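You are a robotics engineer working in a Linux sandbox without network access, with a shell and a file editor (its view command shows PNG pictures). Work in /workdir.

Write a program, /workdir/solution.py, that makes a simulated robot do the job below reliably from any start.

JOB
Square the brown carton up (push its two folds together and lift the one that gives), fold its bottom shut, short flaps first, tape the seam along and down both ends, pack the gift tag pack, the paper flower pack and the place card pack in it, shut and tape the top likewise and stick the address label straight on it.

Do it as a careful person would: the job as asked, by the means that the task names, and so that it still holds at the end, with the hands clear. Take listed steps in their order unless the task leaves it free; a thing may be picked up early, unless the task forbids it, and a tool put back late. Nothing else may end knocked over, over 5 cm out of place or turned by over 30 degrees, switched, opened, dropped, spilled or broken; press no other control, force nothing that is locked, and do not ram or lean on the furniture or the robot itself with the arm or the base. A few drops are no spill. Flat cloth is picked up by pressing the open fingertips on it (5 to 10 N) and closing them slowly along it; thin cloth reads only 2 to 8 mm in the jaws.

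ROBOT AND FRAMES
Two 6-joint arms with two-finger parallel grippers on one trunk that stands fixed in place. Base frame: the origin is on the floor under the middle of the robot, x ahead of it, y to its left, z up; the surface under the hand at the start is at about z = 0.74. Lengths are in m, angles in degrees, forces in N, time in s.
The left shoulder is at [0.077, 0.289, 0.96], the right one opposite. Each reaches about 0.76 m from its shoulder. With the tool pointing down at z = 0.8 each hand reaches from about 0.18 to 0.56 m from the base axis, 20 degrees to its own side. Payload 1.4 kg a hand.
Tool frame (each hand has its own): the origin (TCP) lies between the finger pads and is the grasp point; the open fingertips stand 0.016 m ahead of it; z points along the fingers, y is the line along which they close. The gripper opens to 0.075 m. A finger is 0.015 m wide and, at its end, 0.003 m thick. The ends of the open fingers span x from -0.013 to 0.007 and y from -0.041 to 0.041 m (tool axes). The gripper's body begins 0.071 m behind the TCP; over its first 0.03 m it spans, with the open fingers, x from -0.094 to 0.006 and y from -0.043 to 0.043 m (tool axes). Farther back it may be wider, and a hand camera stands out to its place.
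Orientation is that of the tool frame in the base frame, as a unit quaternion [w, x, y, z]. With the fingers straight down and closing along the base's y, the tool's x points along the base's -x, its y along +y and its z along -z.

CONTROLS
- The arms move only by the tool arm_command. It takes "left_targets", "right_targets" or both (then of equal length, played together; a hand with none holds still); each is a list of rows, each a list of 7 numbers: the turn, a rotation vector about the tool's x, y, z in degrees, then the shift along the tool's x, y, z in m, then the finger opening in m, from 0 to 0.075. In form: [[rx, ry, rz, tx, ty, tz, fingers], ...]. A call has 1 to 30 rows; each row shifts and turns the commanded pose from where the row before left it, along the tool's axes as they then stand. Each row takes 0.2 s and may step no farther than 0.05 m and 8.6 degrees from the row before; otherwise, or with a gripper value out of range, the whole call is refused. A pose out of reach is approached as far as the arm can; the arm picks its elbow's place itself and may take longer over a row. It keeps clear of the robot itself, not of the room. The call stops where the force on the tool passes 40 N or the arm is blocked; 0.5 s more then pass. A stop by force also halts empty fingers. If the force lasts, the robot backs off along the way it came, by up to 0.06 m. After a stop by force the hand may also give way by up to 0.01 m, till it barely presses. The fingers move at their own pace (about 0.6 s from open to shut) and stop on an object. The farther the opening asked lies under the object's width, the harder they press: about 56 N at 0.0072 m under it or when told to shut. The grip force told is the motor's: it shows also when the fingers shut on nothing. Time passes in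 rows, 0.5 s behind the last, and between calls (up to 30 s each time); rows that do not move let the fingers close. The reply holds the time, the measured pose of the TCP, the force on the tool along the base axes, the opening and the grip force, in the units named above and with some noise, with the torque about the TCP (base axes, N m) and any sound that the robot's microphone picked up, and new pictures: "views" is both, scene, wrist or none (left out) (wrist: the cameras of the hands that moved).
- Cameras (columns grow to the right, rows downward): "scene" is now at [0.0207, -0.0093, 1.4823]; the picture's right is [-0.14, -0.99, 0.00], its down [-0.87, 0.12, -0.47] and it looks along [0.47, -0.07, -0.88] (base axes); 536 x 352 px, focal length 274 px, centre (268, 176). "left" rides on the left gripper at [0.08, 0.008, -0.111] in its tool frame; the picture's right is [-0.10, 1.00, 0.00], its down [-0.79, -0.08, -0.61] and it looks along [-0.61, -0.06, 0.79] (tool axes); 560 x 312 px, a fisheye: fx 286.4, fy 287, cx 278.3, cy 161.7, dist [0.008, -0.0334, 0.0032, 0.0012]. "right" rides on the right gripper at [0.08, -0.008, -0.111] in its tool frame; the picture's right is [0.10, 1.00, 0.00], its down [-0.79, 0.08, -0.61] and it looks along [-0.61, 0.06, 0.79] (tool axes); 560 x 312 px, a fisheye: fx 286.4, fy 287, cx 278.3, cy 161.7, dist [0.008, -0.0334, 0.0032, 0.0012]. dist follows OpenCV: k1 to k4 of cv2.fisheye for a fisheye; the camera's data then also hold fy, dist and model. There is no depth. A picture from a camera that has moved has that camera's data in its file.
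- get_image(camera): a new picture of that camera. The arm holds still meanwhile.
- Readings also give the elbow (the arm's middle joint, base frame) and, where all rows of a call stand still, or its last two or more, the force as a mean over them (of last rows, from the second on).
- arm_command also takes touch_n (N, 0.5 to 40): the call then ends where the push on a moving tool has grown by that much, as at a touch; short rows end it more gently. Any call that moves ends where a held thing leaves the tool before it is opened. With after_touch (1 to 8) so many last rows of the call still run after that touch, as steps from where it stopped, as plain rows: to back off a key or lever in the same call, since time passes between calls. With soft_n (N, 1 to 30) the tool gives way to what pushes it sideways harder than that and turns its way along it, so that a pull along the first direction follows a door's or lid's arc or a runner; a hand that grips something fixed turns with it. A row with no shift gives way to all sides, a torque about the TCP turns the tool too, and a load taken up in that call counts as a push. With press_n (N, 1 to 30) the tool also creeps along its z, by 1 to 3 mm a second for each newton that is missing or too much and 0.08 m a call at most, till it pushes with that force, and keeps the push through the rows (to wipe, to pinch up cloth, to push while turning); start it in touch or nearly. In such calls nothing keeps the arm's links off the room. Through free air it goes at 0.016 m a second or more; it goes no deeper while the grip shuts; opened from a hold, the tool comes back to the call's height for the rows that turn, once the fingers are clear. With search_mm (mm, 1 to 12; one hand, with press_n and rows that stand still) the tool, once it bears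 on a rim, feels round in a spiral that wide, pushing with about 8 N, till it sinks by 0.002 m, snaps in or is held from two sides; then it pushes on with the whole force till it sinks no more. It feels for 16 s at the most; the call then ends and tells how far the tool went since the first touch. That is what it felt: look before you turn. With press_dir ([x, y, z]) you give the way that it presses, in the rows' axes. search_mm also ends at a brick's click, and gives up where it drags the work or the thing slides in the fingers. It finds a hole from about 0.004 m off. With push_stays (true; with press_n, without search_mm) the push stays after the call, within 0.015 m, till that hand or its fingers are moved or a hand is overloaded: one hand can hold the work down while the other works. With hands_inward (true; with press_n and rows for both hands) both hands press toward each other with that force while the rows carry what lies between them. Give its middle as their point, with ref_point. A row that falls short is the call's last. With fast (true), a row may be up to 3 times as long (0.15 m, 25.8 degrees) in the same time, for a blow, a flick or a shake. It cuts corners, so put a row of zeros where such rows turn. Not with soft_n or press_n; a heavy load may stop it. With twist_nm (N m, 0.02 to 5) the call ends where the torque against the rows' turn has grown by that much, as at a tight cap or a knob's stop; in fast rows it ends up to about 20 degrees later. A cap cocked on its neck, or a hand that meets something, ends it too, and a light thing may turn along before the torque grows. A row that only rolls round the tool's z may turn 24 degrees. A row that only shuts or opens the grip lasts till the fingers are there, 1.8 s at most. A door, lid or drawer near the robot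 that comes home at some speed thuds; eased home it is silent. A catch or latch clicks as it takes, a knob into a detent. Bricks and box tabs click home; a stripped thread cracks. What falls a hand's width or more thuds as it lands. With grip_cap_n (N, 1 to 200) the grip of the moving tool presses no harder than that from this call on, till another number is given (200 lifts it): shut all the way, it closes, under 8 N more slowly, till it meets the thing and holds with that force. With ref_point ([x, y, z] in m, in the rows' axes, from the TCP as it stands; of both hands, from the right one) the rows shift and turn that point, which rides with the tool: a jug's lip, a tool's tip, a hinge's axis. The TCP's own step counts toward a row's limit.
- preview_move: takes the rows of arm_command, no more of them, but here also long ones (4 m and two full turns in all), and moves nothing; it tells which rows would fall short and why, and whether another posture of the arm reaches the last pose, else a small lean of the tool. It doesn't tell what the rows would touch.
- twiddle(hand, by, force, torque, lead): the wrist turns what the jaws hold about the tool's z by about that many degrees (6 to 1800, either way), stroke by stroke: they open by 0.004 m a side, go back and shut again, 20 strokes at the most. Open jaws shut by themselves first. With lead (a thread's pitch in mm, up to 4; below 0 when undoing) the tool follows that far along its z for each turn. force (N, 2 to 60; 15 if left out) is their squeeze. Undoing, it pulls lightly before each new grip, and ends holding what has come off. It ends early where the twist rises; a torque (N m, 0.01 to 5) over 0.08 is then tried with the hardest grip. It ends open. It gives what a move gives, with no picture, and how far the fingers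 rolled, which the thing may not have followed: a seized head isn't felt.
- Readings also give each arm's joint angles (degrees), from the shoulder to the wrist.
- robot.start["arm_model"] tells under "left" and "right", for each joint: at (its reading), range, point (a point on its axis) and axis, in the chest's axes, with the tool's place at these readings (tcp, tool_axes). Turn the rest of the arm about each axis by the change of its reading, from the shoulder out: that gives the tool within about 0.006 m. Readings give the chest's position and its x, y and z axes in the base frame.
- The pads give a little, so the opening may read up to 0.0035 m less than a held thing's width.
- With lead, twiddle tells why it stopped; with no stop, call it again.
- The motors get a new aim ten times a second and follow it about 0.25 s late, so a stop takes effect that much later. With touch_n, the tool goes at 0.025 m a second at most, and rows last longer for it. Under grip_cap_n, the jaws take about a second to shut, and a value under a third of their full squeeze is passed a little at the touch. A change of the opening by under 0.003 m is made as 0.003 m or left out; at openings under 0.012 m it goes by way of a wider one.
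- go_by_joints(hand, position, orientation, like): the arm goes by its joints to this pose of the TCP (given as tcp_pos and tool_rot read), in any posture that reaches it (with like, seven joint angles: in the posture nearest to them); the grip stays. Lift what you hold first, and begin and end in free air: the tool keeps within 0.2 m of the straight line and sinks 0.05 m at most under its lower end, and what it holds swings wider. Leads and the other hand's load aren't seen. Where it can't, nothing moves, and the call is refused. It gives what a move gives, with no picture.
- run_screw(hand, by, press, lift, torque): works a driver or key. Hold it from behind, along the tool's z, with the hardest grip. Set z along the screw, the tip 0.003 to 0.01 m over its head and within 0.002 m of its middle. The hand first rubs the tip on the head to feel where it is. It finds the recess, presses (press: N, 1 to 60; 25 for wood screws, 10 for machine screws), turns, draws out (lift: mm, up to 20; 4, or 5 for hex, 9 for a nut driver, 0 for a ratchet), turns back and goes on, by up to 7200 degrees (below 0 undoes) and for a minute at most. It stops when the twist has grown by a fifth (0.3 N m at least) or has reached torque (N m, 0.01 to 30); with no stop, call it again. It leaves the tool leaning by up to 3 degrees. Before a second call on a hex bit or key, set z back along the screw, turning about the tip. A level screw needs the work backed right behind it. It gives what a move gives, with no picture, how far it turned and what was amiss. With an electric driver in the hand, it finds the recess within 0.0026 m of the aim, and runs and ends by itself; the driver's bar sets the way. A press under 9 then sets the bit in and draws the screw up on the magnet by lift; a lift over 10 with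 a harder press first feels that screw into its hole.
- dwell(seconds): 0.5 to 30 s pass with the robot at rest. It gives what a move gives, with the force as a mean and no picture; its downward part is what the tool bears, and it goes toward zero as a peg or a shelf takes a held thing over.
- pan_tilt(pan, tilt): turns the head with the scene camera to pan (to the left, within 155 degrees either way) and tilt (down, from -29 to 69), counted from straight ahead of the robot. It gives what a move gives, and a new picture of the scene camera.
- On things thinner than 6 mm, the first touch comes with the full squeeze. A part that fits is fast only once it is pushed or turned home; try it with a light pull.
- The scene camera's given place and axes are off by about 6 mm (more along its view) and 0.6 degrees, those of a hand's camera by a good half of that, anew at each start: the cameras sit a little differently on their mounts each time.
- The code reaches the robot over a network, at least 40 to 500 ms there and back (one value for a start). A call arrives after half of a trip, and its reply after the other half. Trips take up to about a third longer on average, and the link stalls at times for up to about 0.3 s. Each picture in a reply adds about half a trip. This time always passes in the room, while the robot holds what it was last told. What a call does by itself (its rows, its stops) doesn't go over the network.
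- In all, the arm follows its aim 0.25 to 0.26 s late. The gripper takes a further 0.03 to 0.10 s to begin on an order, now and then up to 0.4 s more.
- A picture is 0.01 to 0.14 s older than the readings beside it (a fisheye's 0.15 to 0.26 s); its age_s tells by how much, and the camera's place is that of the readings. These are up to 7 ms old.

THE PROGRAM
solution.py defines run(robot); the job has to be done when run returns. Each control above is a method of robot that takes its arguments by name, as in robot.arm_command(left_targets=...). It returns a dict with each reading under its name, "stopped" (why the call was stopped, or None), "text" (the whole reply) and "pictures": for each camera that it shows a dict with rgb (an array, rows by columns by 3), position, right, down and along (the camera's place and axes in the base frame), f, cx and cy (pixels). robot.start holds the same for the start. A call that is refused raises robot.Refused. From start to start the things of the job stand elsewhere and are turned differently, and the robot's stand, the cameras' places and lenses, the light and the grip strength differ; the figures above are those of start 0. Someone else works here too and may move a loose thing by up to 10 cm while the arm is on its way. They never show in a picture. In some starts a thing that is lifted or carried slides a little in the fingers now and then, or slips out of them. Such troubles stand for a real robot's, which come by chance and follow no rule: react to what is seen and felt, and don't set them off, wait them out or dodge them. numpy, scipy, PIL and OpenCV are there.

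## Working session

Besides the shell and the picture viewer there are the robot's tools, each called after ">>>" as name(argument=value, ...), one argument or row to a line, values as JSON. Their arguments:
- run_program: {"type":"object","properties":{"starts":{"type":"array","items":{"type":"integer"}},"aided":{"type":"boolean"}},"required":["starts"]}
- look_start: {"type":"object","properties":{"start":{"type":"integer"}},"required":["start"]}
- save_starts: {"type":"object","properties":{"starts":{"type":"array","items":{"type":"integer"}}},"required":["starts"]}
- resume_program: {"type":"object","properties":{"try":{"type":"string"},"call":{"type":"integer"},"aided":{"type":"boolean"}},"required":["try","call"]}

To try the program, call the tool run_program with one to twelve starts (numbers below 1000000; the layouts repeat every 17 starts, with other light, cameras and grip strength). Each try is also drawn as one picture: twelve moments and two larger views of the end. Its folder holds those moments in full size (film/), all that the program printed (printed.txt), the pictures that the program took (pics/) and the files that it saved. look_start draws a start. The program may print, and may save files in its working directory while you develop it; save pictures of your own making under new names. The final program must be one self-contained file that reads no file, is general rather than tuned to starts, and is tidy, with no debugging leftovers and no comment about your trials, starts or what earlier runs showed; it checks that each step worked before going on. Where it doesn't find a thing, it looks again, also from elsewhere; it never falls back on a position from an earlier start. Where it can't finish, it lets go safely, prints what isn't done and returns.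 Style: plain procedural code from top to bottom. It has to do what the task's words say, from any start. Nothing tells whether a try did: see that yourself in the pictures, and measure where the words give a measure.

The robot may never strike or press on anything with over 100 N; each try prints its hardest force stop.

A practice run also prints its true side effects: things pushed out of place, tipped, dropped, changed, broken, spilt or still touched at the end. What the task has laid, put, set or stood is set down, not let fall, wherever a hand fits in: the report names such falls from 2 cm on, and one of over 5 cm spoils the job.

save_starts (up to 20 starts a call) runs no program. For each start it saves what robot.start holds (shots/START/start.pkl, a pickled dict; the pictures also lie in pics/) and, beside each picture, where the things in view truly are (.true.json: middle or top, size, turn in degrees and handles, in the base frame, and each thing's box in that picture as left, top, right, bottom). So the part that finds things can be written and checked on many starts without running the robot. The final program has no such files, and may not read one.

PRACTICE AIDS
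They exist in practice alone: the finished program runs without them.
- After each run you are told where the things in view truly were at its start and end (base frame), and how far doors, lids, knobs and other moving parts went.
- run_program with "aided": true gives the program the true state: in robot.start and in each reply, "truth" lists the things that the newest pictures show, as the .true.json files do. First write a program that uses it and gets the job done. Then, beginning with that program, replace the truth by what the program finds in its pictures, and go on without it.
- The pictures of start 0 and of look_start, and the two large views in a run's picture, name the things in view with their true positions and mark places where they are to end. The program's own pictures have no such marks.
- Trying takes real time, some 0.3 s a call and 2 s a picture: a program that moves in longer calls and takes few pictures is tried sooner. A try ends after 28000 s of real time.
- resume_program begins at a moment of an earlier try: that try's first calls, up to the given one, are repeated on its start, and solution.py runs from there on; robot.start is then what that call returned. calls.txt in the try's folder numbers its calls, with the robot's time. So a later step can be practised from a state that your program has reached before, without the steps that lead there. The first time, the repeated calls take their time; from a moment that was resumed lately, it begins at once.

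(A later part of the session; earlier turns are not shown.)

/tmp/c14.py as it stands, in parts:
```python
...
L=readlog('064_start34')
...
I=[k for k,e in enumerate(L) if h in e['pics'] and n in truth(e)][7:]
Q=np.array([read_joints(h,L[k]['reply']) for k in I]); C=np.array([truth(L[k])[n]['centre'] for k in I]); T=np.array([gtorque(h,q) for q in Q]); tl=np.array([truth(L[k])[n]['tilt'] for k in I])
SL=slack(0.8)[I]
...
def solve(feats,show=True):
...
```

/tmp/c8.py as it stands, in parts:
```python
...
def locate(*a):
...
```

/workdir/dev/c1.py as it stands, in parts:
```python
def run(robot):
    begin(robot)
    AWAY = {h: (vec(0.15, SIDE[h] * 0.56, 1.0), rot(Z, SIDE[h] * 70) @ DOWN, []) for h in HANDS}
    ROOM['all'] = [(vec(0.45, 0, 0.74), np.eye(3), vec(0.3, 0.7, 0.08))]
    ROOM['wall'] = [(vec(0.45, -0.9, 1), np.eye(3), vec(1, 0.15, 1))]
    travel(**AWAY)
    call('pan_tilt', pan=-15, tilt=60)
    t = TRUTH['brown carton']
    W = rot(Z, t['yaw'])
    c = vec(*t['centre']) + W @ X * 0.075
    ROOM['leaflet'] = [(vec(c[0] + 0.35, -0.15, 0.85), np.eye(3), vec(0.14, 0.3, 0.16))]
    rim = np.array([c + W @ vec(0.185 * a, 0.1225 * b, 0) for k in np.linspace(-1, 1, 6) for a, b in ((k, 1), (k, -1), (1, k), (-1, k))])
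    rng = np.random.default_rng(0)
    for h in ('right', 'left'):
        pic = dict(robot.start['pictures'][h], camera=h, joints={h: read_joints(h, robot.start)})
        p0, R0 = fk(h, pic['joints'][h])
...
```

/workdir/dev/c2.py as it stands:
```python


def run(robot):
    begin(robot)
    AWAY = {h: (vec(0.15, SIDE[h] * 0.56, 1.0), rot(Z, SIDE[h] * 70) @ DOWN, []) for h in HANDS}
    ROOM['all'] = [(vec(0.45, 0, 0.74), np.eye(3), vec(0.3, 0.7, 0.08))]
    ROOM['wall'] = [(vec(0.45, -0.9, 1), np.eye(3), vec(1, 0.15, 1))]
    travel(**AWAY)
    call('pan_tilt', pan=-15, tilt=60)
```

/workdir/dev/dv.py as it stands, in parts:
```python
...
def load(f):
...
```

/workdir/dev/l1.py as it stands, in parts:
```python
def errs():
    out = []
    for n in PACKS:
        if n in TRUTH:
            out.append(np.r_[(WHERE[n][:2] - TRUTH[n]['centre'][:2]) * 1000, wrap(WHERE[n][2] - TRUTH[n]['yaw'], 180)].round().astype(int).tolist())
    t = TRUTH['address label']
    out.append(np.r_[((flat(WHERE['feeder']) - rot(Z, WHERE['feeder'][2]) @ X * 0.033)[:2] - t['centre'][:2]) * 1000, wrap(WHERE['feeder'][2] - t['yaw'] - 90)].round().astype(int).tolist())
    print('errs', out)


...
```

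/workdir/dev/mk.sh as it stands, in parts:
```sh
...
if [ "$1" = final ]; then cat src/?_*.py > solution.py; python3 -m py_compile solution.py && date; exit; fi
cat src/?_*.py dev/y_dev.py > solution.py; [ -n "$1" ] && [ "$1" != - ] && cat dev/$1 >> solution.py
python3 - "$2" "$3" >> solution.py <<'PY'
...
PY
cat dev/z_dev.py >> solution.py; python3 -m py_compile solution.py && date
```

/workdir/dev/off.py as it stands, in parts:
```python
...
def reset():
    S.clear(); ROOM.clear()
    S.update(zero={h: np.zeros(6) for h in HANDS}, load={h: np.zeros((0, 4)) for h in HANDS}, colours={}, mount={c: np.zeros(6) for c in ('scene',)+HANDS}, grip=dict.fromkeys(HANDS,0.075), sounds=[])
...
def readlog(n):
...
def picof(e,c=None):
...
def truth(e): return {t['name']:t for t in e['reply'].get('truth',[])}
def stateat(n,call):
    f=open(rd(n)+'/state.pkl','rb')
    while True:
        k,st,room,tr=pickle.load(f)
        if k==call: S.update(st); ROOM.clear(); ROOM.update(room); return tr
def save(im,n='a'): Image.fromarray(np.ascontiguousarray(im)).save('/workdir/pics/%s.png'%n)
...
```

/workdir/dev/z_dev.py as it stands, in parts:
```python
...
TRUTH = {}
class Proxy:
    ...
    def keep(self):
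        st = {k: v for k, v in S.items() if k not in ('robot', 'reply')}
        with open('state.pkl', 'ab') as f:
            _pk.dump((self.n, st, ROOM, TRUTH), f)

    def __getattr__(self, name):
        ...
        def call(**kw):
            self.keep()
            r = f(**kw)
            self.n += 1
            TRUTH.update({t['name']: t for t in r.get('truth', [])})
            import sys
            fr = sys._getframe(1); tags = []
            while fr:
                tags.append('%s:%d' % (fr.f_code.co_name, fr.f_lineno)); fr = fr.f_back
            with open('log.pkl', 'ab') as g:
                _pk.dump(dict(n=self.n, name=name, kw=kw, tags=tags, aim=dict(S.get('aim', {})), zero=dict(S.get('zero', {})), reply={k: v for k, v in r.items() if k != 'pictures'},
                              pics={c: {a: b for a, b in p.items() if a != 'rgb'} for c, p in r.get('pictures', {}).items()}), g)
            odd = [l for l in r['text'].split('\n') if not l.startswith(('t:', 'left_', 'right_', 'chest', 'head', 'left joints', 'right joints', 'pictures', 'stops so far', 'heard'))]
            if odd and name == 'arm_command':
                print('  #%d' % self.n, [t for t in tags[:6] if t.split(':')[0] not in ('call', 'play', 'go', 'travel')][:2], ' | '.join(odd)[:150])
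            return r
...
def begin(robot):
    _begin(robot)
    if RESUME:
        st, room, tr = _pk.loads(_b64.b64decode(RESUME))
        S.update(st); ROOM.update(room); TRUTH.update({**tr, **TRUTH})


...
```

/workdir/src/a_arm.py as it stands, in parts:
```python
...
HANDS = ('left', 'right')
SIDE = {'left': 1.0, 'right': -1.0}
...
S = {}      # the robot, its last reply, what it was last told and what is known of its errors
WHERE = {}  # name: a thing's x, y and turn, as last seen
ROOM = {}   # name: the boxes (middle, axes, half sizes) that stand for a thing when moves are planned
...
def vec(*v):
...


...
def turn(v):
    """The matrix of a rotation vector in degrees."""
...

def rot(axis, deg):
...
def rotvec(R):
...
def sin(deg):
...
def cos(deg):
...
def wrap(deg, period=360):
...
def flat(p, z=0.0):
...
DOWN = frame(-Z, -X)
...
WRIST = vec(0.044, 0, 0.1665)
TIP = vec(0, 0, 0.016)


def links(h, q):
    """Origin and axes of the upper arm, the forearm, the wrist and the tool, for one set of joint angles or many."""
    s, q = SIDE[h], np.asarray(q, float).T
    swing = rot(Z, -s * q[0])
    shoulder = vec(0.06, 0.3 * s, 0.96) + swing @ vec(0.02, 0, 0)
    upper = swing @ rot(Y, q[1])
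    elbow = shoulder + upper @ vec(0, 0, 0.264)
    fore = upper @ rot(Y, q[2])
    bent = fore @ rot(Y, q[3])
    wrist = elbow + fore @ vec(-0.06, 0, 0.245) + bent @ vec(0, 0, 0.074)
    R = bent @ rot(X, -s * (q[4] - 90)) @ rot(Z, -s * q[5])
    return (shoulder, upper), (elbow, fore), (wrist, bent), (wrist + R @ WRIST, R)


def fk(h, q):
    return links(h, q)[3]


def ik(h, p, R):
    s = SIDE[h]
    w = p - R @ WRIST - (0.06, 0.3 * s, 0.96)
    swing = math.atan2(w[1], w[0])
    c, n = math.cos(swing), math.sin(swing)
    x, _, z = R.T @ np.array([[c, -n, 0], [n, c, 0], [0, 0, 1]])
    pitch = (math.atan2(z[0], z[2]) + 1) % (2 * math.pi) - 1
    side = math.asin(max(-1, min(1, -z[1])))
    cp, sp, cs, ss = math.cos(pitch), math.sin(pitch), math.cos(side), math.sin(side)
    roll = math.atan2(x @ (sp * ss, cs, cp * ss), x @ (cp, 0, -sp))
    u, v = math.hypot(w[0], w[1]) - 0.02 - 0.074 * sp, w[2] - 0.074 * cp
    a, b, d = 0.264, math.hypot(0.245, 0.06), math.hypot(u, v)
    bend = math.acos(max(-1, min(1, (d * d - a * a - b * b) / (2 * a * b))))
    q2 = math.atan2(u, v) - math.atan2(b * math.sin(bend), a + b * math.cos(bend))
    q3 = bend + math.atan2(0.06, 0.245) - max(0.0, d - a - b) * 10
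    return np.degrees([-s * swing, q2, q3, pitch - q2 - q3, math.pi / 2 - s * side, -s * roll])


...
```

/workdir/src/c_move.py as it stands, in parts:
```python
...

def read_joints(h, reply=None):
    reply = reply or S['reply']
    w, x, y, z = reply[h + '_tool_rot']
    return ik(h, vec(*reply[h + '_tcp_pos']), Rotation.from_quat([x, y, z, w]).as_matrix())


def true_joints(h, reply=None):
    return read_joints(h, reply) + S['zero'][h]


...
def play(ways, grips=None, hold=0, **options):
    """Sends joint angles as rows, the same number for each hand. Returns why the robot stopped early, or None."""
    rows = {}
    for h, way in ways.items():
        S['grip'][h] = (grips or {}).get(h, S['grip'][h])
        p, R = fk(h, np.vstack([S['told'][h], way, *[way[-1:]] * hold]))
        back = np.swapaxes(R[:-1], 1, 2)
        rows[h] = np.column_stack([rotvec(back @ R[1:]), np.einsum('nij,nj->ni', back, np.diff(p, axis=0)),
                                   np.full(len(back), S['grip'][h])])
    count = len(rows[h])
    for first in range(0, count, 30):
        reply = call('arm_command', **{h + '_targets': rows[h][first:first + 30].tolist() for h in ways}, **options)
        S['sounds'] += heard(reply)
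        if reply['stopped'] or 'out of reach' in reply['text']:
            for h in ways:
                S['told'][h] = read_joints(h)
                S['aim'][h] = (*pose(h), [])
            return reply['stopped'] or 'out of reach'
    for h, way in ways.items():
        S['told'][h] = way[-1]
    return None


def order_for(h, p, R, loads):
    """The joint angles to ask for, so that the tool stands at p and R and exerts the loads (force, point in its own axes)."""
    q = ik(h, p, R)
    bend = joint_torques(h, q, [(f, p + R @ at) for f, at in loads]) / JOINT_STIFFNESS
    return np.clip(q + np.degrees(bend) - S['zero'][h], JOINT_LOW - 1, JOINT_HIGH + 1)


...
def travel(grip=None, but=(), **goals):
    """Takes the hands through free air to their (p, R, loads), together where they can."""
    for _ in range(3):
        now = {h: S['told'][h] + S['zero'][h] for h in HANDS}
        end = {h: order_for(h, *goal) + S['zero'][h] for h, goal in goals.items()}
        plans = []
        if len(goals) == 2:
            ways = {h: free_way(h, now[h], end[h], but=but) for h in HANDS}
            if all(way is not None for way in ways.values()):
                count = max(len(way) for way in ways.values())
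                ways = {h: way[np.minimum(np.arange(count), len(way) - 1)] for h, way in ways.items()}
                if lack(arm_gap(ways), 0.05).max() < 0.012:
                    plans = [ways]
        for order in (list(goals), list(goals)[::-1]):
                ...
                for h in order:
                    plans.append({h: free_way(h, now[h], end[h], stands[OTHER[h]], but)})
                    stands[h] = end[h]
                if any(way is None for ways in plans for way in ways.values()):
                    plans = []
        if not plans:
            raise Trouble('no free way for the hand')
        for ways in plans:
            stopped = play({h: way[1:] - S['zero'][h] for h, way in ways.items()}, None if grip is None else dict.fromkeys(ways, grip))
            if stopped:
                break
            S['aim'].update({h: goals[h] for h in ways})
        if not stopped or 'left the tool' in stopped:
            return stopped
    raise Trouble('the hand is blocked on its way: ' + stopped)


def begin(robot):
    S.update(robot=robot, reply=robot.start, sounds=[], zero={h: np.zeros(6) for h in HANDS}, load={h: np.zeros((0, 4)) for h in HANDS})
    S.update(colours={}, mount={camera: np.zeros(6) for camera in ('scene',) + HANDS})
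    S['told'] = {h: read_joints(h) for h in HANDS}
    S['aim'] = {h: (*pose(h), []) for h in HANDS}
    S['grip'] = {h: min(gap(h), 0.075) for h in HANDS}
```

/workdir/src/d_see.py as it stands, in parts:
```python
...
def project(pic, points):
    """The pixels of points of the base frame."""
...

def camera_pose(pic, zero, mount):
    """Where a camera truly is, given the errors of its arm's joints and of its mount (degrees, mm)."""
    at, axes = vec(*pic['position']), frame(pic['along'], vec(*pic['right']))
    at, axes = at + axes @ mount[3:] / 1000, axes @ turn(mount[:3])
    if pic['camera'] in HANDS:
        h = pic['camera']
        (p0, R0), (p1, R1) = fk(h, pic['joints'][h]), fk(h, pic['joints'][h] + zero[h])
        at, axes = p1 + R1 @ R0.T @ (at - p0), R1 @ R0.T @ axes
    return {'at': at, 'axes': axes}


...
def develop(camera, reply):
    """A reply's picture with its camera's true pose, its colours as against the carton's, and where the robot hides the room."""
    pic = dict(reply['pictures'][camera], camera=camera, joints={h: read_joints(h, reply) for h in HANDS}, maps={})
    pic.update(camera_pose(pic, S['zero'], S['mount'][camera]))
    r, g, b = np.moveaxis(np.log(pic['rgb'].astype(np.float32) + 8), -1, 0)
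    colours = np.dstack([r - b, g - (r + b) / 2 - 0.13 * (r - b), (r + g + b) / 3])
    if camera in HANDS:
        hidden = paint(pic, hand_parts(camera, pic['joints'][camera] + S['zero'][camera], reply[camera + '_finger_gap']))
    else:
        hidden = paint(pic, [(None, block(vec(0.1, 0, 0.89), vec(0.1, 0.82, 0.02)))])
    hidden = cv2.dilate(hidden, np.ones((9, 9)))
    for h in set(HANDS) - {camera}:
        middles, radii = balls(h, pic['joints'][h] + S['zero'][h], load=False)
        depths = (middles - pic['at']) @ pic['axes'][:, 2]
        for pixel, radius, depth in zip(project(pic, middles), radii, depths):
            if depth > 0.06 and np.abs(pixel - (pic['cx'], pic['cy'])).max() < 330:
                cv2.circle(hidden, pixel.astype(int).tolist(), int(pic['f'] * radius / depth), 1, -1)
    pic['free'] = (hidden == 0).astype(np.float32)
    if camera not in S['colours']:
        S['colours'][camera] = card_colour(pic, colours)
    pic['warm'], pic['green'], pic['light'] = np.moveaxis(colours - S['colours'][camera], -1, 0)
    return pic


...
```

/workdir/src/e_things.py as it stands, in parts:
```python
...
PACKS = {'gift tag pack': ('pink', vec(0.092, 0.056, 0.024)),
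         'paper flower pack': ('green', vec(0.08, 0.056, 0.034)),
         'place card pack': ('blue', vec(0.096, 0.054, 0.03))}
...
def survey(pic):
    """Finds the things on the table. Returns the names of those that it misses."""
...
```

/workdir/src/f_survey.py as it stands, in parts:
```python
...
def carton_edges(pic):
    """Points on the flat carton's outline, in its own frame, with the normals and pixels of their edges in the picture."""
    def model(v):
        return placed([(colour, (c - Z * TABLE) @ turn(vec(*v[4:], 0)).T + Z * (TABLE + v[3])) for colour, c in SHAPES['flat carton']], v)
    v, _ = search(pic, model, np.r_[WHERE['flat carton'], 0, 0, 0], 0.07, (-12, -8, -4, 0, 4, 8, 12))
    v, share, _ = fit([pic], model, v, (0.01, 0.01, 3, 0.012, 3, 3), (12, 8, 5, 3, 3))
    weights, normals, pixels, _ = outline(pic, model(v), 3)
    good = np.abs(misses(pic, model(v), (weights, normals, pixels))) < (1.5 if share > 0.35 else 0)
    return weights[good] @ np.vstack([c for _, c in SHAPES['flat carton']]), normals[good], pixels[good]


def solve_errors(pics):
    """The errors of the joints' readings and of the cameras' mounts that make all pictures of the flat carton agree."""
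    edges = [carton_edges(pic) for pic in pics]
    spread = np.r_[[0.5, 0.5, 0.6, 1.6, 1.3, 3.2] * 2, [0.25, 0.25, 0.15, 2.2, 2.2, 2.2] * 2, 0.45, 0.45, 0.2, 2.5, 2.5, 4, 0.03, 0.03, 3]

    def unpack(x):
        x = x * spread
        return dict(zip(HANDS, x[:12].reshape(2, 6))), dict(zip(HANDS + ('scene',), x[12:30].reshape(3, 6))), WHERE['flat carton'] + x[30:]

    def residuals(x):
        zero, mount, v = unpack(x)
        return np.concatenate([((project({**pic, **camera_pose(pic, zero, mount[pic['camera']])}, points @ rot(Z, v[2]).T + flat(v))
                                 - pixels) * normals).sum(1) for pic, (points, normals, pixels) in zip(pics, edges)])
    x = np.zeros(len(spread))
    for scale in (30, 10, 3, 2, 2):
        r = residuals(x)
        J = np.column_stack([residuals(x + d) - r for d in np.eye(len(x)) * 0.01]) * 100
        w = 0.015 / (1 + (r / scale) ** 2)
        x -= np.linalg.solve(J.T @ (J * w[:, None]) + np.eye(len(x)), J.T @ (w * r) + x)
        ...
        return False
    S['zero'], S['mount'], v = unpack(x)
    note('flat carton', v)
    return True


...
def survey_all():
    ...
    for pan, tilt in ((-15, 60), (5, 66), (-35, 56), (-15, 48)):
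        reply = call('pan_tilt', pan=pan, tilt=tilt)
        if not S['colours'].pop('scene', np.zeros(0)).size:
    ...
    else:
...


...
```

```bash
cd /workdir; cat > /tmp/c15.py <<'EOF'
exec(open('/tmp/c14.py').read().split("r,e=solve([])")[0])
print(Q.round(0).astype(int).tolist()); print(L[I[0]]['reply']['chest position'] if 'chest position' in L[I[0]]['reply'] else [k for k in L[I[0]]['reply']])
def solve2(names):
    sp=[1,1,1,3,3,4,20,20,20,20,20]; idx={}
    for nme in names:
        k={'T':3,'R':2,'len':3}.get(nme, 2 if nme[0]=='h' and nme[1]!='y' else 1)
        idx[nme]=slice(len(sp),len(sp)+k); sp+= [{'T':8,'R':1,'len':5}.get(nme,1)]*k
    sp=np.array(sp,float)
    def f(x):
        d=np.zeros_like(Q); tr=np.zeros(3); Rb=np.eye(3); ln=np.zeros(3)
        for nme,s in idx.items():
            c=x[s]
            if nme=='T': tr=c/1000
            elif nme=='R': Rb=turn(vec(*c,0))
            elif nme=='len': ln=c/1000
            elif nme[:2]=='hy': j=int(nme[2]); d[:,j]+=c[0]*SL[:,j]
            elif nme[0]=='h': k,j=int(nme[1]),int(nme[3]); d[:,j]+=c[0]*np.sin(np.radians(k*Q[:,j]))+c[1]*np.cos(np.radians(k*Q[:,j]))
            elif nme[:3]=='lin': j=int(nme[3]); d[:,j]+=c[0]*(Q[:,j]-Q[:,j].mean())/50
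            elif nme[0]=='g': j=int(nme[1]); d[:,j]+=-c[0]*T[:,j]/vec(1,8,5,1,1,0.3)[j]*2
        (sh,up),(el,fo),(wr,be),(p,R)=links(h,Q+x[:6]+d)
        p=p+up[:,:,2]*ln[0]+fo[:,:,2]*ln[1]+be[:,:,2]*ln[2]
        o=vec(0.06,-0.3,0.96)
        p=(p-o)@Rb.T+o+tr; R=Rb@R
        upv=R@turn(vec(x[9],x[10],0))@-Z
        return np.r_[((p+R@x[6:9]/1000-C)*1000).ravel(),(np.degrees(np.arccos(upv[:,2]))-tl)*1.5,x/sp]
    r=least_squares(f,np.zeros(len(sp)),x_scale=sp); e=r.fun[:3*len(Q)].reshape(-1,3)
    return r,e,{k:r.x[s].round(1).tolist() for k,s in idx.items()}
for names in ([],['T'],['T','R'],['T','R','len'],['lin0','lin1'],['lin%d'%j for j in range(6)],['h1_%d'%j for j in range(6)],['h2_%d'%j for j in range(6)],['hy%d'%j for j in range(6)],['g1','g2','g3','g4'],['g1','g2','g3','g4']+['hy%d'%j for j in range(6)],['T']+['hy%d'%j for j in range(6)],['lin%d'%j for j in range(6)]+['hy%d'%j for j in range(6)],['lin%d'%j for j in range(6)]+['hy%d'%j for j in range(6)]+['g1','g2','g3','g4']):
    r,e,x=solve2(names); print(round(r.cost),e.std(0).round(1),r.fun[3*len(Q):4*len(Q)].std().round(1),r.x[:6].round(1),x)
EOF
python3 /tmp/c15.py
```

```text
[[-5, 19, 90, 58, 63, -107], [37, 67, 33, 10, 118, -67], [35, 72, 63, -62, 156, -77], [-13, 52, 101, -74, 102, -81], [34, 39, 133, -76, 85, -107], [40, 20, 156, -66, 162, -89], [71, -24, 157, -3, 145, -96], [-21, -15, 155, -26, 128, -10], [52, 5, 142, -53, 153, 41], [35, 27, 96, -14, 103, 64], [-30, 29, 95, 5, 74, 87], [15, 70, 51, -8, 39, 98], [-29, 71, 63, -64, 39, 78], [25, 52, 108, -82, 72, 78], [-20, 23, 140, -75, 42, 58], [27, 27, 110, -33, 23, 20], [22, -12, 153, -14, 49, 73], [-29, -26, 154, 36, 33, 109], [20, 31, 113, 65, 35, 98], [7, 6, 115, 67, 116, 98], [58, 28, 73, 72, 102, 71], [4, 45, 52, 74, 149, 93], [-4, 53, 62, -3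, 161, 57], [33, 69, 65, -68, 163, 72], [-13, 45, 118, -63, 145, 105], [39, -25, 154, 12, 136, 107], [64, 13, 107, 30, 159, 109], [48, 0, 158, -70, 66, -9], [10, -2, 151, -38, 17, -108]]
[-0.0, -0.0002, 0.9601]
1261 [2.7 6.1 3.8] 1.3 [-0.6  2.2 -2.5  4.7 -0.5  0.1] {}
90 [1.  0.7 1.7] 1.2 [ 0.   0.4 -0.3  4.4 -0.4  0. ] {'T': [15.1, -2.8, -3.9]}
44 [0.9 0.7 0.8] 0.9 [-0.   1.3 -0.3  4.3 -0.6  0. ] {'T': [15.0, -2.7, -3.7], 'R': [-0.2, -1.0]}
42 [0.8 0.7 0.8] 0.9 [-0.   1.3 -0.4  4.4 -0.6  0. ] {'T': [15.3, -2.7, -5.1], 'R': [-0.2, -1.0], 'len': [0.1, -0.8, -0.4]}
638 [3.2 4.  2.9] 1.4 [-0.7  3.2 -3.3  4.8 -0.6  0.1] {'lin0': [-1.3], 'lin1': [-1.1]}
502 [2.7 3.3 2.8] 1.8 [-0.8  2.2 -2.6  4.8 -0.7  0.1] {'lin0': [-1.3], 'lin1': [-0.3], 'lin2': [0.3], 'lin3': [-0.4], 'lin4': [-1.2], 'lin5': [0.4]}
446 [2.7 3.2 2.2] 1.7 [-1.7  3.4 -2.4  4.5 -0.8  0.1] {'h1_0': [-1.3, 1.5], 'h1_1': [-1.2, -0.9], 'h1_2': [-0.4, -0.0], 'h1_3': [-1.0, 0.6], 'h1_4': [0.4, 1.6], 'h1_5': [-0.1, 0.0]}
474 [2.5 3.6 2.2] 1.8 [-0.9  2.8 -3.2  5.  -0.5  0.1] {'h2_0': [-0.7, 0.8], 'h2_1': [-0.6, 0.0], 'h2_2': [-0.4, 0.1], 'h2_3': [-0.5, 0.3], 'h2_4': [1.1, -0.3], 'h2_5': [-2.4, 0.6]}
1020 [2.7 5.4 3.9] 1.3 [-0.7  2.2 -2.5  4.6 -0.5  0. ] {'hy0': [0.5], 'hy1': [0.1], 'hy2': [0.1], 'hy3': [0.3], 'hy4': [0.2], 'hy5': [0.1]}
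1072 [2.7 6.2 2.4] 1.2 [-0.6  3.5 -3.8  3.8 -0.4  0. ] {'g1': [-0.5], 'g2': [0.5], 'g3': [0.5], 'g4': [-0.0]}
819 [2.8 5.4 2.2] 1.2 [-0.6  3.8 -3.8  4.1 -0.4  0. ] {'g1': [-0.6], 'g2': [0.4], 'g3': [0.4], 'g4': [-0.1], 'hy0': [0.5], 'hy1': [-0.2], 'hy2': [-0.0], 'hy3': [0.1], 'hy4': [0.2], 'hy5': [0.1]}
80 [0.9 0.8 1.5] 1.2 [ 0.   0.2 -0.3  4.5 -0.4  0. ] {'T': [15.2, -2.8, -4.7], 'hy0': [-0.0], 'hy1': [-0.1], 'hy2': [0.1], 'hy3': [0.1], 'hy4': [-0.0], 'hy5': [0.2]}
457 [2.6 3.2 2.6] 1.7 [-0.8  2.1 -2.6  5.  -0.7  0.1] {'lin0': [-1.2], 'lin1': [-0.3], 'lin2': [0.4], 'lin3': [-0.6], 'lin4': [-1.2], 'lin5': [-0.0], 'hy0': [0.0], 'hy1': [-0.2], 'hy2': [0.1], 'hy3': [0.1], 'hy4': [-0.0], 'hy5': [0.2]}
386 [2.6 3.  2.1] 1.5 [-0.8  2.  -4.2  4.9 -0.7  0.1] {'lin0': [-1.2], 'lin1': [-0.2], 'lin2': [0.5], 'lin3': [-0.8], 'lin4': [-1.7], 'lin5': [0.1], 'hy0': [0.0], 'hy1': [-0.2], 'hy2': [0.0], 'hy3': [0.0], 'hy4': [-0.0], 'hy5': [-0.3], 'g1': [-0.0], 'g2': [1.0], 'g3': [-0.2], 'g4': [-1.6]}
```

```bash
cd /workdir; cat > /tmp/c16.py <<'EOF'
exec(open('/workdir/dev/off.py').read())
D=pickle.load(open('/tmp/cal.pkl','rb'))
print({(d['run'],d['pic']['camera']) for d in D}, D[0].keys())
for run in ('061_start0','061_start3','061_start9','061_start13'):
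  for h in HANDS+('scene',):
    E=[d for d in D if d['run']==run and d['pic']['camera']==h and d['share']>0.45]
    if not E: continue
    o=vec(0.06,0.3*SIDE.get(h,0),0.96)
    def res(x):
        out=[]
        for d in E:
            pic=dict(d['pic']); c=camera_pose(pic,{h:x[:6]},x[6:12]); Rb=turn(vec(x[15],x[16],0))
            pic.update(at=o+Rb@(c['at']-o)+x[12:15]/1000,axes=Rb@c['axes'])
            out.append(((project(pic,d['pts'])-d['px'])*d['nrm']).sum(1))
        return np.concatenate(out)
    for mode in (0,1):
        sp=np.r_[[1,1,1,3,3,4],[0.3]*3,[2.5]*3,[10 if mode else 1e-3]*3,[1 if mode else 1e-4]*2]
        r=least_squares(lambda x:np.r_[res(x)*0.4,x/sp],np.zeros(17),x_scale=sp,loss='soft_l1')
        cov=np.linalg.inv(r.jac.T@r.jac)
        print(run,h,len(E),mode,round(r.cost),np.median(np.abs(res(r.x))).round(2),r.x[:6].round(1),r.x[6:12].round(1),r.x[12:].round(1),np.sqrt(np.diag(cov))[12:].round(1) if mode else '')
EOF
python3 /tmp/c16.py
```

```text
{('061_start13', 'right'), ('061_start0', 'scene'), ('061_start13', 'scene'), ('061_start13', 'left'), ('061_start9', 'scene'), ('061_start9', 'right'), ('061_start3', 'scene'), ('061_start9', 'left'), ('061_start3', 'right'), ('061_start3', 'left'), ('061_start0', 'right')} dict_keys(['run', 'pic', 'x', 'share', 'sd', 'pts', 'nrm', 'px', 'c', 'yaw', 'rms'])
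061_start0 right 2 0 18 0.43 [-0.7  1.5  0.1  2.4 -1.   0.7] [-0.3 -0.1  0.  -5.8 11.5  8.5] [ 0. -0. -0. -0. -0.] 
061_start0 right 2 1 12 0.36 [-0.5  0.   0.5  4.3  0.2  0.8] [-0.4  0.1  0.1  0.4  2.4  1.6] [20.5  3.2 -4.3  0.8 -0.8] [4.7 5.3 6.2 0.9 0.9]
061_start0 scene 1 0 9 0.44 [0. 0. 0. 0. 0. 0.] [ 0.1 -0.4  0.1 -0.6 -1.2  4.1] [ 0.  0. -0.  0.  0.] 
061_start0 scene 1 1 7 0.51 [0. 0. 0. 0. 0. 0.] [ 0.  -0.1 -0.  -0.2 -0.2  0.3] [ 7.1  1.9 -2.3  0.5  0.1] [4.6 5.  6.9 0.7 0.6]
061_start3 left 13 0 203 0.65 [ 0.   0.1  0.4 -1.5 -1.4  4.3] [-0.7  0.1  0.1 -1.6  0.9 -2.4] [-0.  0. -0.  0.  0.] 
061_start3 left 13 1 116 0.54 [-0.6  1.2 -0.6 -1.9 -1.6  4. ] [-0.2  0.   0.  -0.7  4.  -1.1] [-11.1   3.4  -1.1  -0.   -0.5] [1.2 0.9 1.8 0.3 0.2]
061_start3 right 13 0 266 0.86 [ 0.4  0.4 -0.1  0.9  0.2 -1.8] [-0.1  0.1  0.3 -4.4  1.5 -0.6] [ 0. -0.  0. -0. -0.] 
061_start3 right 13 1 123 0.53 [ 0.3  0.7  0.5  0.6 -0.2 -1.6] [ 0.6  0.1  0.1 -0.2  4.2 -4.3] [ 4.1 -1.6 -6.5  0.  -1.5] [1.  1.1 1.3 0.1 0.2]
061_start3 scene 3 0 10 0.35 [0. 0. 0. 0. 0. 0.] [-0.3  0.5 -0.2  2.2  0.6  1.1] [-0. -0. -0. -0.  0.] 
061_start3 scene 3 1 8 0.36 [0. 0. 0. 0. 0. 0.] [-0.   0.1 -0.1  0.3  0.1  0.1] [-2.5 -5.8 -1.8 -0.4  0.6] [4.7 4.7 6.9 0.6 0.8]
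061_start9 left 7 0 131 0.96 [-0.5 -0.1  1.6  0.1  0.2  6.4] [-0.4  0.  -0.1  0.7  2.4 -4. ] [ 0. -0. -0.  0. -0.] 
061_start9 left 7 1 56 0.62 [ 0.1  1.5 -0.2  0.9 -0.6  6.7] [-0.2 -0.1 -0.2  0.6  2.3 -1.4] [ 4.8  8.6 -0.5  0.2 -1.4] [2.3 1.6 3.5 0.3 0.3]
061_start9 right 13 0 434 1.04 [ 0.2 -0.8  0.  -0.6  1.2  2.9] [ 0.5 -0.1  0.1 -2.3  1.2 -3.3] [ 0. -0.  0. -0. -0.] 
061_start9 right 13 1 229 0.66 [ 0.7  1.2  1.2 -2.9  1.2  3.4] [ 0.4 -0.1  0.  -2.1  1.3 -1.6] [-4.8 -2.7  5.4  0.1 -1.4] [0.5 0.8 1.2 0.1 0.1]
061_start9 scene 3 0 20 0.4 [0. 0. 0. 0. 0. 0.] [-0.8  0.5  0.3  2.5  0.8  9. ] [ 0. -0. -0.  0.  0.] 
061_start9 scene 3 1 14 0.47 [0. 0. 0. 0. 0. 0.] [-0.1  0.1  0.1  0.5  0.4  0.3] [-5.5 -9.1 -9.1  0.6  0.5] [4.4 5.4 5.7 0.6 0.6]
061_start13 left 13 0 208 0.73 [-1.   0.6 -0.3  1.8 -0.3  0.1] [ 0.1  0.1  0.1 -1.9  0.1 -0.4] [ 0. -0.  0.  0. -0.] 
061_start13 left 13 1 128 0.57 [-0.6  0.3  0.   2.1 -0.6  0.6] [ 0.  -0.1  0.  -1.4  1.2 -3.8] [ 6.9 -1.3 -1.8  0.6 -0.5] [1.  1.1 1.7 0.2 0.2]
061_start13 right 13 0 191 0.66 [-0.2  0.   0.3 -1.6 -1.6 -2.1] [-0.3 -0.2 -0.4  2.3 -0.7 -3. ] [-0. -0.  0. -0.  0.] 
061_start13 right 13 1 122 0.51 [-0.   0.4 -0.1 -1.6 -1.6 -2. ] [-0.1 -0.2 -0.2  1.8 -1.  -0.3] [-5.  -2.4 -0.9 -0.2 -0.4] [0.8 1.2 1.7 0.1 0.2]
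061_start13 scene 1 0 11 0.52 [0. 0. 0. 0. 0. 0.] [ 0.3 -0.4 -0.1 -1.3 -4.2  5.6] [ 0.  0. -0.  0.  0.] 
061_start13 scene 1 1 5 0.43 [0. 0. 0. 0. 0. 0.] [ 0.  -0.1 -0.1 -0.3 -0.3  0.4] [18.   2.8 -4.1 -0.1  0.5] [5.2 5.3 9.  0.7 0.7]
```

```bash
cd /workdir
python3 - <<'EOF'
import re
def sub(f,a,b,n=1):
    s=open(f).read(); assert s.count(a)>=1,(f,a); open(f,'w').write(s.replace(a,b))
f='src/a_arm.py'
sub(f,'''TIP = vec(0, 0, 0.016)


def links(h, q):
    """Origin and axes of the upper arm, the forearm, the wrist and the tool, for one set of joint angles or many."""
    s, q = SIDE[h], np.asarray(q, float).T
    swing = rot(Z, -s * q[0])
    shoulder = vec(0.06, 0.3 * s, 0.96) + swing @ vec(0.02, 0, 0)
''','''TIP = vec(0, 0, 0.016)
AS_READ = np.zeros(11)


def arm_root(h, errors):
    """An arm's errors are those of its six joints (degrees), and its root's shift (mm) and tilt (degrees)."""
    errors = S['errors'][h] if errors is None else errors
    return errors[:6], vec(0.06, 0.3 * SIDE[h], 0.96) + errors[6:9] / 1000, turn(vec(*errors[9:], 0))


def links(h, q, errors=None):
    """Origin and axes of the upper arm, the forearm, the wrist and the tool, for one set of joint angles or many."""
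    zeros, root, tilt = arm_root(h, errors)
    s, q = SIDE[h], (q + zeros).T
    swing = tilt @ rot(Z, -s * q[0])
    shoulder = root + swing @ vec(0.02, 0, 0)
''')
sub(f,'''def fk(h, q):
    return links(h, q)[3]


def ik(h, p, R):
    s = SIDE[h]
    w = p - R @ WRIST - (0.06, 0.3 * s, 0.96)
''','''def fk(h, q, errors=None):
    return links(h, q, errors)[3]


def ik(h, p, R, errors=None):
    zeros, root, tilt = arm_root(h, errors)
    s, w, R = SIDE[h], (p - R @ WRIST - root) @ tilt, tilt.T @ R
''')
sub(f,"math.pi / 2 - s * side, -s * roll])","math.pi / 2 - s * side, -s * roll]) - zeros")
f='src/c_move.py'
sub(f,'''def read_joints(h, reply=None):
    reply = reply or S['reply']
    w, x, y, z = reply[h + '_tool_rot']
    return ik(h, vec(*reply[h + '_tcp_pos']), Rotation.from_quat([x, y, z, w]).as_matrix())


def true_joints(h, reply=None):
    return read_joints(h, reply) + S['zero'][h]
''','''def joints(h, reply=None):
    reply = reply or S['reply']
    w, x, y, z = reply[h + '_tool_rot']
    return ik(h, vec(*reply[h + '_tcp_pos']), Rotation.from_quat([x, y, z, w]).as_matrix(), AS_READ)
''')
sub(f,"*[way[-1:]] * hold]))","*[way[-1:]] * hold]), AS_READ)")
sub(f,"q + np.degrees(bend) - S['zero'][h]","q + np.degrees(bend)")
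sub(f,'''        now = {h: S['told'][h] + S['zero'][h] for h in HANDS}
        end = {h: order_for(h, *goal) + S['zero'][h] for h, goal in goals.items()}
''','''        now, end = dict(S['told']), {h: order_for(h, *goal) for h, goal in goals.items()}
''')
sub(f,"way[1:] - S['zero'][h] for","way[1:] for")
sub(f,"zero={h: np.zeros(6) for h in HANDS}","errors=dict.fromkeys(HANDS, AS_READ)")
f='src/d_see.py'
sub(f,"def camera_pose(pic, zero, mount):","def camera_pose(pic, errors, mount):")
sub(f,"errors of its arm's joints and of its mount","errors of its arm and of its mount")
sub(f,"fk(h, pic['joints'][h]), fk(h, pic['joints'][h] + zero[h])","fk(h, pic['joints'][h], AS_READ), fk(h, pic['joints'][h], errors[h])")
sub(f,"camera_pose(pic, S['zero'],","camera_pose(pic, S['errors'],")
sub(f,"pic['joints'][camera] + S['zero'][camera]","pic['joints'][camera]")
sub(f,"pic['joints'][h] + S['zero'][h]","pic['joints'][h]")
f='src/f_survey.py'
sub(f,'''    spread = np.r_[[0.5, 0.5, 0.6, 1.6, 1.3, 3.2] * 2, [0.25, 0.25, 0.15, 2.2, 2.2, 2.2] * 2, 0.45, 0.45, 0.2, 2.5, 2.5, 4, 0.03, 0.03, 3]
''','''    usual = np.r_[[0, 0.8, 0, 0, 0, 0, 0, 0, 0, 0, -0.8] * 2, np.zeros(18), WHERE['flat carton']]
    spread = np.r_[[0.5, 0.6, 0.6, 2.2, 1.3, 3.2, 8, 4, 4, 0.35, 0.6] * 2, [0.25, 0.25, 0.15, 2.2, 2.2, 2.2] * 2,
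                   0.45, 0.45, 0.2, 2.5, 2.5, 4, 0.03, 0.03, 3]
''')
sub(f,'''        x = x * spread
        return dict(zip(HANDS, x[:12].reshape(2, 6))), dict(zip(HANDS + ('scene',), x[12:30].reshape(3, 6))), WHERE['flat carton'] + x[30:]
''','''        x = usual + x * spread
        return dict(zip(HANDS, x[:22].reshape(2, 11))), dict(zip(HANDS + ('scene',), x[22:40].reshape(3, 6))), x[40:]
''')
sub(f,"zero, mount, v = unpack(x)","errors, mount, v = unpack(x)")
sub(f,"camera_pose(pic, zero, mount","camera_pose(pic, errors, mount")
sub(f,"S['zero'], S['mount'], v","S['errors'], S['mount'], v")
sub(f,"S['told'][h] + S['zero'][h]","S['told'][h]")
sub(f,"The errors of the joints' readings and","The errors of the arms and")
import glob
for f in glob.glob('src/*.py')+['dev/off.py']:
    s=open(f).read(); s=s.replace('true_joints','joints').replace('read_joints','joints'); open(f,'w').write(s)
sub('dev/off.py',"zero={h: np.zeros(6) for h in HANDS}","errors=dict.fromkeys(HANDS,AS_READ)")
sub('dev/off.py',"S.clear(); ROOM.clear()","S.clear(); ROOM.clear(); WHERE.clear()")
sub('dev/off.py',"k,st,room,tr=pickle.load(f)\n        if k==call: S.update(st); ROOM.clear(); ROOM.update(room); return tr","k,st,room,tr,*wh=pickle.load(f)\n        if k==call:\n            S.update(st); ROOM.clear(); ROOM.update(room)\n            if wh: WHERE.clear(); WHERE.update(wh[0])\n            return tr")
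sub('dev/y_dev.py',"(self.n, st, ROOM, TRUTH)","(self.n, st, ROOM, TRUTH, WHERE)")
sub('dev/y_dev.py',"zero=dict(S.get('zero', {}))","errors=dict(S.get('errors', {}))")
sub('dev/z_dev.py',"st, room, tr = ","st, room, tr, wh = ")
sub('dev/z_dev.py',"ROOM.update(room);","ROOM.update(room); WHERE.update(wh);")
EOF
grep -n "zero'" src/*.py
cat > /tmp/c17.py <<'EOF'
exec(open('/workdir/dev/off.py').read())
for run in ('063_start34','063_start26'):
    reset(); L=readlog(run)
    E=[e for e in L if e['pics']]
    first=[e for e in E if e['name']=='pan_tilt'][0]
    S['reply']=first['reply']
    locate('flat carton',[picof(first)],(0.42,-0.2,0),0.35,np.arange(-90,90,7.5)); S['colours'].pop('scene'); survey(picof(first))
    k=E.index(first); pics=[picof(e) for e in E[k+1:k+14]]
    t0=time.time(); print([p['camera'][0] for p in pics], solve_errors(pics), S['seen'], time.time()-t0)
    print({h:S['errors'][h].round(1) for h in HANDS},{h:S['mount'][h].round(1) for h in S['mount']})
    T={}
    for e in L[:45]: T.update(truth(e))
    c=T['brown carton']; print('carton', WHERE['flat carton'], c['centre'], c['yaw'], flat(c['centre'])+rot(Z,c['yaw']+90)@Y*0.075)
    survey(picof(E[k+13]))
    def errs():
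        out=[]
        for n in PACKS: out.append(np.r_[(WHERE[n][:2] - T[n]['centre'][:2]) * 1000, wrap(WHERE[n][2] - T[n]['yaw'], 180)].round().astype(int).tolist())
        t = T['address label']
        out.append(np.r_[((flat(WHERE['feeder']) - rot(Z, WHERE['feeder'][2]) @ X * 0.033)[:2] - t['centre'][:2]) * 1000, wrap(WHERE['feeder'][2] - t['yaw'] - 90)].round().astype(int).tolist())
        print('errs', out)
    errs()
    for n,e in zip(list(PACKS)+['feeder'],E[k+14:]):
        T.update(truth(e)); locate(n,[picof(e)],WHERE[n],0.09,(-10,0,10))
    errs()
    if '34' in run:
        true=vec(0,1.3,-0.3,4.3,-0.6,0,15,-2.7,-3.7,-0.2,-1.0)
        for p,R in ((vec(0.43,-0.2,0.8),DOWN),(vec(0.35,-0.55,0.78),DOWN),(vec(0.4,0,0.78),rot(Z,90)@DOWN),(vec(0.43,-0.3,0.95),rot(X,45)@DOWN),(vec(0.45,-0.25,0.9),rot(Y,-80)@DOWN)):
            q=ik('right',p,R); p1,R1=fk('right',q,true); print(((p1-p)*1000).round(1),rotvec(R1@R.T).round(1))
EOF
python3 /tmp/c17.py
```

```text
['l', 'l', 'l', 'l', 'l', 'l', 'r', 'r', 'r', 'r', 'r', 'r', 's'] True ('calibration', 4, 6, 0.57) 1.8030574321746826
{'left': array([-0.2,  0.9, -0.1,  2.3, -0.9, -0.7,  1.8,  0.2, -2.1,  0.1, -0.6]), 'right': array([-0.1,  0.6,  0.3,  3.5, -0.6,  1.3,  7.3,  0.8, -3.3, -0. , -0.8])} {'left': array([-0.2, -0.2, -0. , -2.2,  2.2,  1.5]), 'right': array([-0.1, -0.1, -0. , -0.4,  2.1, -1. ]), 'scene': array([-0.3,  0.3,  0. ,  0.6,  0.7, -0.5])}
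carton [ 0.4091 -0.223   0.0973] [0.417, -0.15, 0.742] -90.0 [ 0.417 -0.075  0.   ]
errs [[-1, 3, 1], [2, 4, 1], [5, 4, -2], [-5, 3, -8]]
errs [[-10, 3, 1], [-9, 2, 0], [-9, 3, 0], [-8, 1, 1]]
[ 6.5 -4.6 -1.4] [-0.3  0.7  1.4]
[ 7.5 -3.4 -0.8] [0.4 0.5 1.4]
[ 7.2 -4.9 -2.8] [-0.8  0.5  1.4]
[ 7.3 -3.4 -1. ] [ 0.1 -0.2  1. ]
[ 9.1 -3.6 -3.5] [-1.6  0.7  0.4]
['l', 'l', 'l', 'l', 'l', 'l', 'r', 'r', 'r', 'r', 'r', 'r', 's'] True ('calibration', 6, 6, 0.49) 1.8559882640838623
{'left': array([-0.3,  1.2, -0.1,  1.1, -0.3,  5.6,  5.5,  0.8, -0.5,  0.1, -0.5]), 'right': array([ 0.1,  0.7,  0.5, -2. ,  1.1,  3.4, -3. ,  0.2,  0.7,  0.1, -1.2])} {'left': array([ 0. ,  0.1,  0. ,  1.5, -0.5,  0.7]), 'right': array([-0. , -0.1, -0. , -1.3,  1. , -0.3]), 'scene': array([-0.1,  0.2,  0. ,  0.4,  0.1, -0.1])}
carton [  0.4676  -0.2614 -28.111 ] [0.499, -0.193, 0.742] -118.0 [ 0.5342 -0.1268  0.    ]
errs [[8, -1, -1], [11, 0, -2], [15, -3, -2], [3, -5, -2]]
errs [[3, -5, 0], [4, -3, -1], [0, 0, -1], [1, 0, -1]]Traceback (most recent call last):
  File "<stdin>", line 97, in <module>
  File "<stdin>", line 3, in sub
AssertionError: ('dev/y_dev.py', '(self.n, st, ROOM, TRUTH)')
```

```bash
cd /workdir; python3 - <<'EOF'
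def sub(f,a,b,n=1):
    s=open(f).read(); assert s.count(a)>=1,(f,a); open(f,'w').write(s.replace(a,b))
f='dev/z_dev.py'
sub(f,"(self.n, st, ROOM, TRUTH)","(self.n, st, ROOM, TRUTH, WHERE)")
sub(f,"zero=dict(S.get('zero', {}))","errors=dict(S.get('errors', {}))")
sub(f,"st, room, tr = ","st, room, tr, wh = ")
sub(f,"ROOM.update(room);","ROOM.update(room); WHERE.update(wh);")
EOF
cat > /tmp/c18.py <<'EOF'
exec(open('/workdir/dev/off.py').read())
E={(34,'right'):[0,1.3,-0.3,4.3,-0.6,0,15,-2.7,-3.7,-0.2,-1.0],
(3,'left'):[-0.6,1.2,-0.6,-1.9,-1.6,4,-11.1,3.4,-1.1,0,-0.5],(3,'right'):[0.3,0.7,0.5,0.6,-0.2,-1.6,4.1,-1.6,-6.5,0,-1.5],
(9,'left'):[0.1,1.5,-0.2,0.9,-0.6,6.7,4.8,8.6,-0.5,0.2,-1.4],(9,'right'):[0.7,1.2,1.2,-2.9,1.2,3.4,-4.8,-2.7,5.4,0.1,-1.4],
(13,'left'):[-0.6,0.3,0,2.1,-0.6,0.6,6.9,-1.3,-1.8,0.6,-0.5],(13,'right'):[0,0.4,-0.1,-1.6,-1.6,-2,-5,-2.4,-0.9,-0.2,-0.4]}
for (s,h),e in E.items():
    f=glob.glob('/workdir/shots/%d/start.pkl'%(s%17))
    st=pickle.load(open(f[0],'rb')); q=joints(h,st)
    p0,R0=fk(h,q,AS_READ); p1,R1=fk(h,q,np.array(e))
    print(s,h,p0.round(3),((p1-p0)*1000).round(1),((p1+R1@TIP-p0-R0@TIP)*1000).round(1),rotvec(R1@R0.T).round(1))
EOF
python3 /tmp/c18.py; ls shots; ls runs/060_start0/pics | head -60
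```

```text
34 right [ 0.344 -0.193  0.957] [-1.3 -6.1 -0.6] [-2.5 -6.5 -0.5] [-1.3  4.2 -0. ]
3 left [0.287 0.421 0.956] [-0.5  2.9 -3.5] [ 0.1  2.7 -3.5] [-1.  -2.3  4.6]
3 right [ 0.318 -0.234  1.019] [-1.4 -1.7 -4.1] [-1.5 -1.7 -4.1] [-0.2  0.3  1.9]
9 left [0.284 0.428 1.001] [3.3 0.5 0.5] [3.2 0.2 0.5] [-1.3  0.3  6.6]
9 right [ 0.334 -0.209  0.988] [ 2.   2.1 -0. ] [ 2.7  1.8 -0. ] [-0.9 -2.2 -2.7]
13 left [0.37  0.198 0.957] [-1.   2.2  0.1] [-1.5  2.4  0.1] [0.7 2.  1.2]
13 right [ 0.314 -0.115  0.957] [-1.3  3.7 -1.8] [-1.1  4.3 -1.7] [ 1.8 -0.7  2. ]
0
1
10
11
12
13
14
15
16
2
3
4
5
6
7
8
9
225_right.json
225_right.png
229_scene.json
229_scene.png
240_scene.json
240_scene.png
241_scene.json
241_scene.png
247_scene.json
247_scene.png
251_scene.json
251_scene.png
253_scene.json
253_scene.png
255_scene.json
255_scene.png
262_right.json
262_right.png
264_right.json
264_right.png
265_scene.json
265_scene.png
268_right.json
268_right.png
269_scene.json
269_scene.png
270_scene.json
270_scene.png
271_scene.json
271_scene.png
278_right.json
278_right.png
280_right.json
280_right.png
281_scene.json
281_scene.png
284_right.json
284_right.png
285_scene.json
285_scene.png
286_scene.json
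286_scene.png
287_scene.json
287_scene.png
296_scene.json
296_scene.png
303_right.json
303_right.png
305_right.json
305_right.png
306_scene.json
306_scene.png
309_right.json
309_right.png
310_scene.json
310_scene.png
311_scene.json
311_scene.png
312_scene.json
312_scene.png
```

```bash
cd /workdir; cat > /tmp/a.py <<'EOF'
exec(open('/workdir/dev/off.py').read())
for k in range(17):
    T=LAY[k]
    def f(n): 
        t=T.get(n); return '-' if t is None else '%.2f,%.2f,%d'%(*t['centre'][:2],t['yaw'])
    print(k,'C',f('brown carton'),'G',f('blue tape gun'),'F',f('address label'),'P',*[f(n) for n in PACKS],'L',*[f(n)+str(T[n]['size']) for n in T if 'leaflet' in n])
EOF
python3 /tmp/a.py; sed -n 1,75p dev/mot.py | grep -n "def posture" -A16; grep -n "def posture" -A18 dev/*.py | head -30
```

```text
0 C 0.42,-0.15,-90 G 0.46,-0.51,0 F 0.54,0.10,-90 P 0.37,0.03,28 0.33,0.14,-158 0.44,0.14,-147 L
1 C 0.42,-0.05,-90 G 0.46,-0.41,0 F 0.54,0.20,-90 P 0.33,0.12,93 0.31,0.29,103 0.43,0.18,-134 L
2 C 0.40,-0.13,-94 G 0.40,-0.48,3 F 0.52,0.10,-92 P 0.26,0.03,57 0.29,0.16,-113 0.41,0.14,158 L
3 C 0.32,-0.20,-59 G 0.49,-0.54,11 F 0.50,0.13,-94 P 0.26,0.06,-83 0.28,0.21,104 0.39,0.13,-81 L
4 C 0.44,-0.18,-88 G 0.49,-0.52,-2 F 0.56,0.11,-97 P 0.34,0.04,-52 0.34,0.19,14 0.46,0.09,-79 L
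5 C 0.46,-0.12,-90 G 0.44,-0.54,-2 F 0.57,0.13,-57 P 0.34,0.10,160 0.34,0.22,-131 0.46,0.12,68 L 0.78,-0.22,-89[0.42, 0.193, 0.265]
6 C 0.43,-0.21,-85 G 0.50,-0.57,4 F 0.58,0.05,-83 P 0.31,-0.03,-80 0.35,0.14,76 0.46,0.10,61 L
7 C 0.47,-0.18,-90 G 0.50,-0.57,3 F 0.56,0.07,-79 P 0.34,-0.01,26 0.34,0.15,-107 0.44,0.04,97 L
8 C 0.30,-0.14,-86 G 0.36,-0.49,-4 F 0.48,0.10,-79 P 0.22,0.04,-95 0.21,0.16,-102 0.33,0.09,113 L
9 C 0.50,-0.19,-118 G 0.56,-0.59,20 F 0.62,0.05,-59 P 0.37,-0.00,-171 0.40,0.14,-117 0.51,0.03,-94 L
10 C 0.46,-0.27,-79 G - F 0.57,0.10,-84 P 0.34,-0.06,-29 0.30,0.10,27 0.43,0.09,-105 L
11 C 0.52,-0.17,-92 G - F 0.62,0.06,-93 P 0.36,0.01,104 0.41,0.17,100 0.49,0.03,106 L
12 C 0.43,-0.23,-81 G 0.49,-0.56,7 F 0.63,0.05,-67 P 0.38,-0.00,-114 0.36,0.12,-82 0.50,0.03,55 L
13 C 0.51,-0.06,-77 G 0.51,-0.39,7 F 0.65,0.21,-107 P 0.39,0.11,-101 0.39,0.26,97 0.50,0.21,158 L 0.82,-0.10,-88[0.42, 0.193, 0.265]
14 C 0.45,-0.19,-78 G - F 0.53,0.06,-79 P 0.32,-0.05,-176 0.33,0.13,-53 0.44,0.10,-104 L
15 C 0.32,-0.05,-90 G - F 0.44,0.20,-90 P 0.21,0.12,43 0.20,0.26,-1 0.34,0.15,9 L 0.68,-0.10,-90[0.42, 0.193, 0.265]
16 C 0.42,-0.16,-101 G - F 0.52,0.15,-78 P 0.34,0.07,-80 0.32,0.24,-119 0.43,0.14,-91 L
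dev/kin.py:135:def posture(h, tips, wishes, opening=0.0, boxes=(), stiff=(1, 1, 1), room=0.012, margin=10):
dev/kin.py-136-    """The turn of the tool, in its own axes, that brings the wished orientations within reach and clear of the boxes."""
dev/kin.py-137-    skin = hand_points(opening)
dev/kin.py-138-
dev/kin.py-139-    def cost(v):
dev/kin.py-140-        D = Rot.from_rotvec(np.radians(v)).as_matrix()
dev/kin.py-141-        total = ((v * stiff) ** 2).sum() * 0.02
dev/kin.py-142-        for tip, wish in zip(tips, wishes):
dev/kin.py-143-            R = wish @ D
dev/kin.py-144-            p = tip - R[:, 2] * 0.016
dev/kin.py-145-            w = p - R @ WRIST
dev/kin.py-146-            total += max(0, margin - ik(h, p, R)[1]) ** 2 + (1000 * max(0, min(0.2 - w[0], 0.97 - w[2]))) ** 2
dev/kin.py-147-            total += (1000 * max(0, room - clearance(skin @ R.T + p, boxes).min())) ** 2
dev/kin.py-148-        return total
dev/kin.py-149-    v = minimize(cost, np.zeros(3), method='Nelder-Mead',
dev/kin.py-150-                 options=dict(initial_simplex=np.vstack([np.zeros(3), 15 * np.eye(3)]) - 4, xatol=0.5, fatol=0.3, maxfev=150)).x
dev/kin.py-151-    return Rot.from_rotvec(np.radians(v)).as_matrix()
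```

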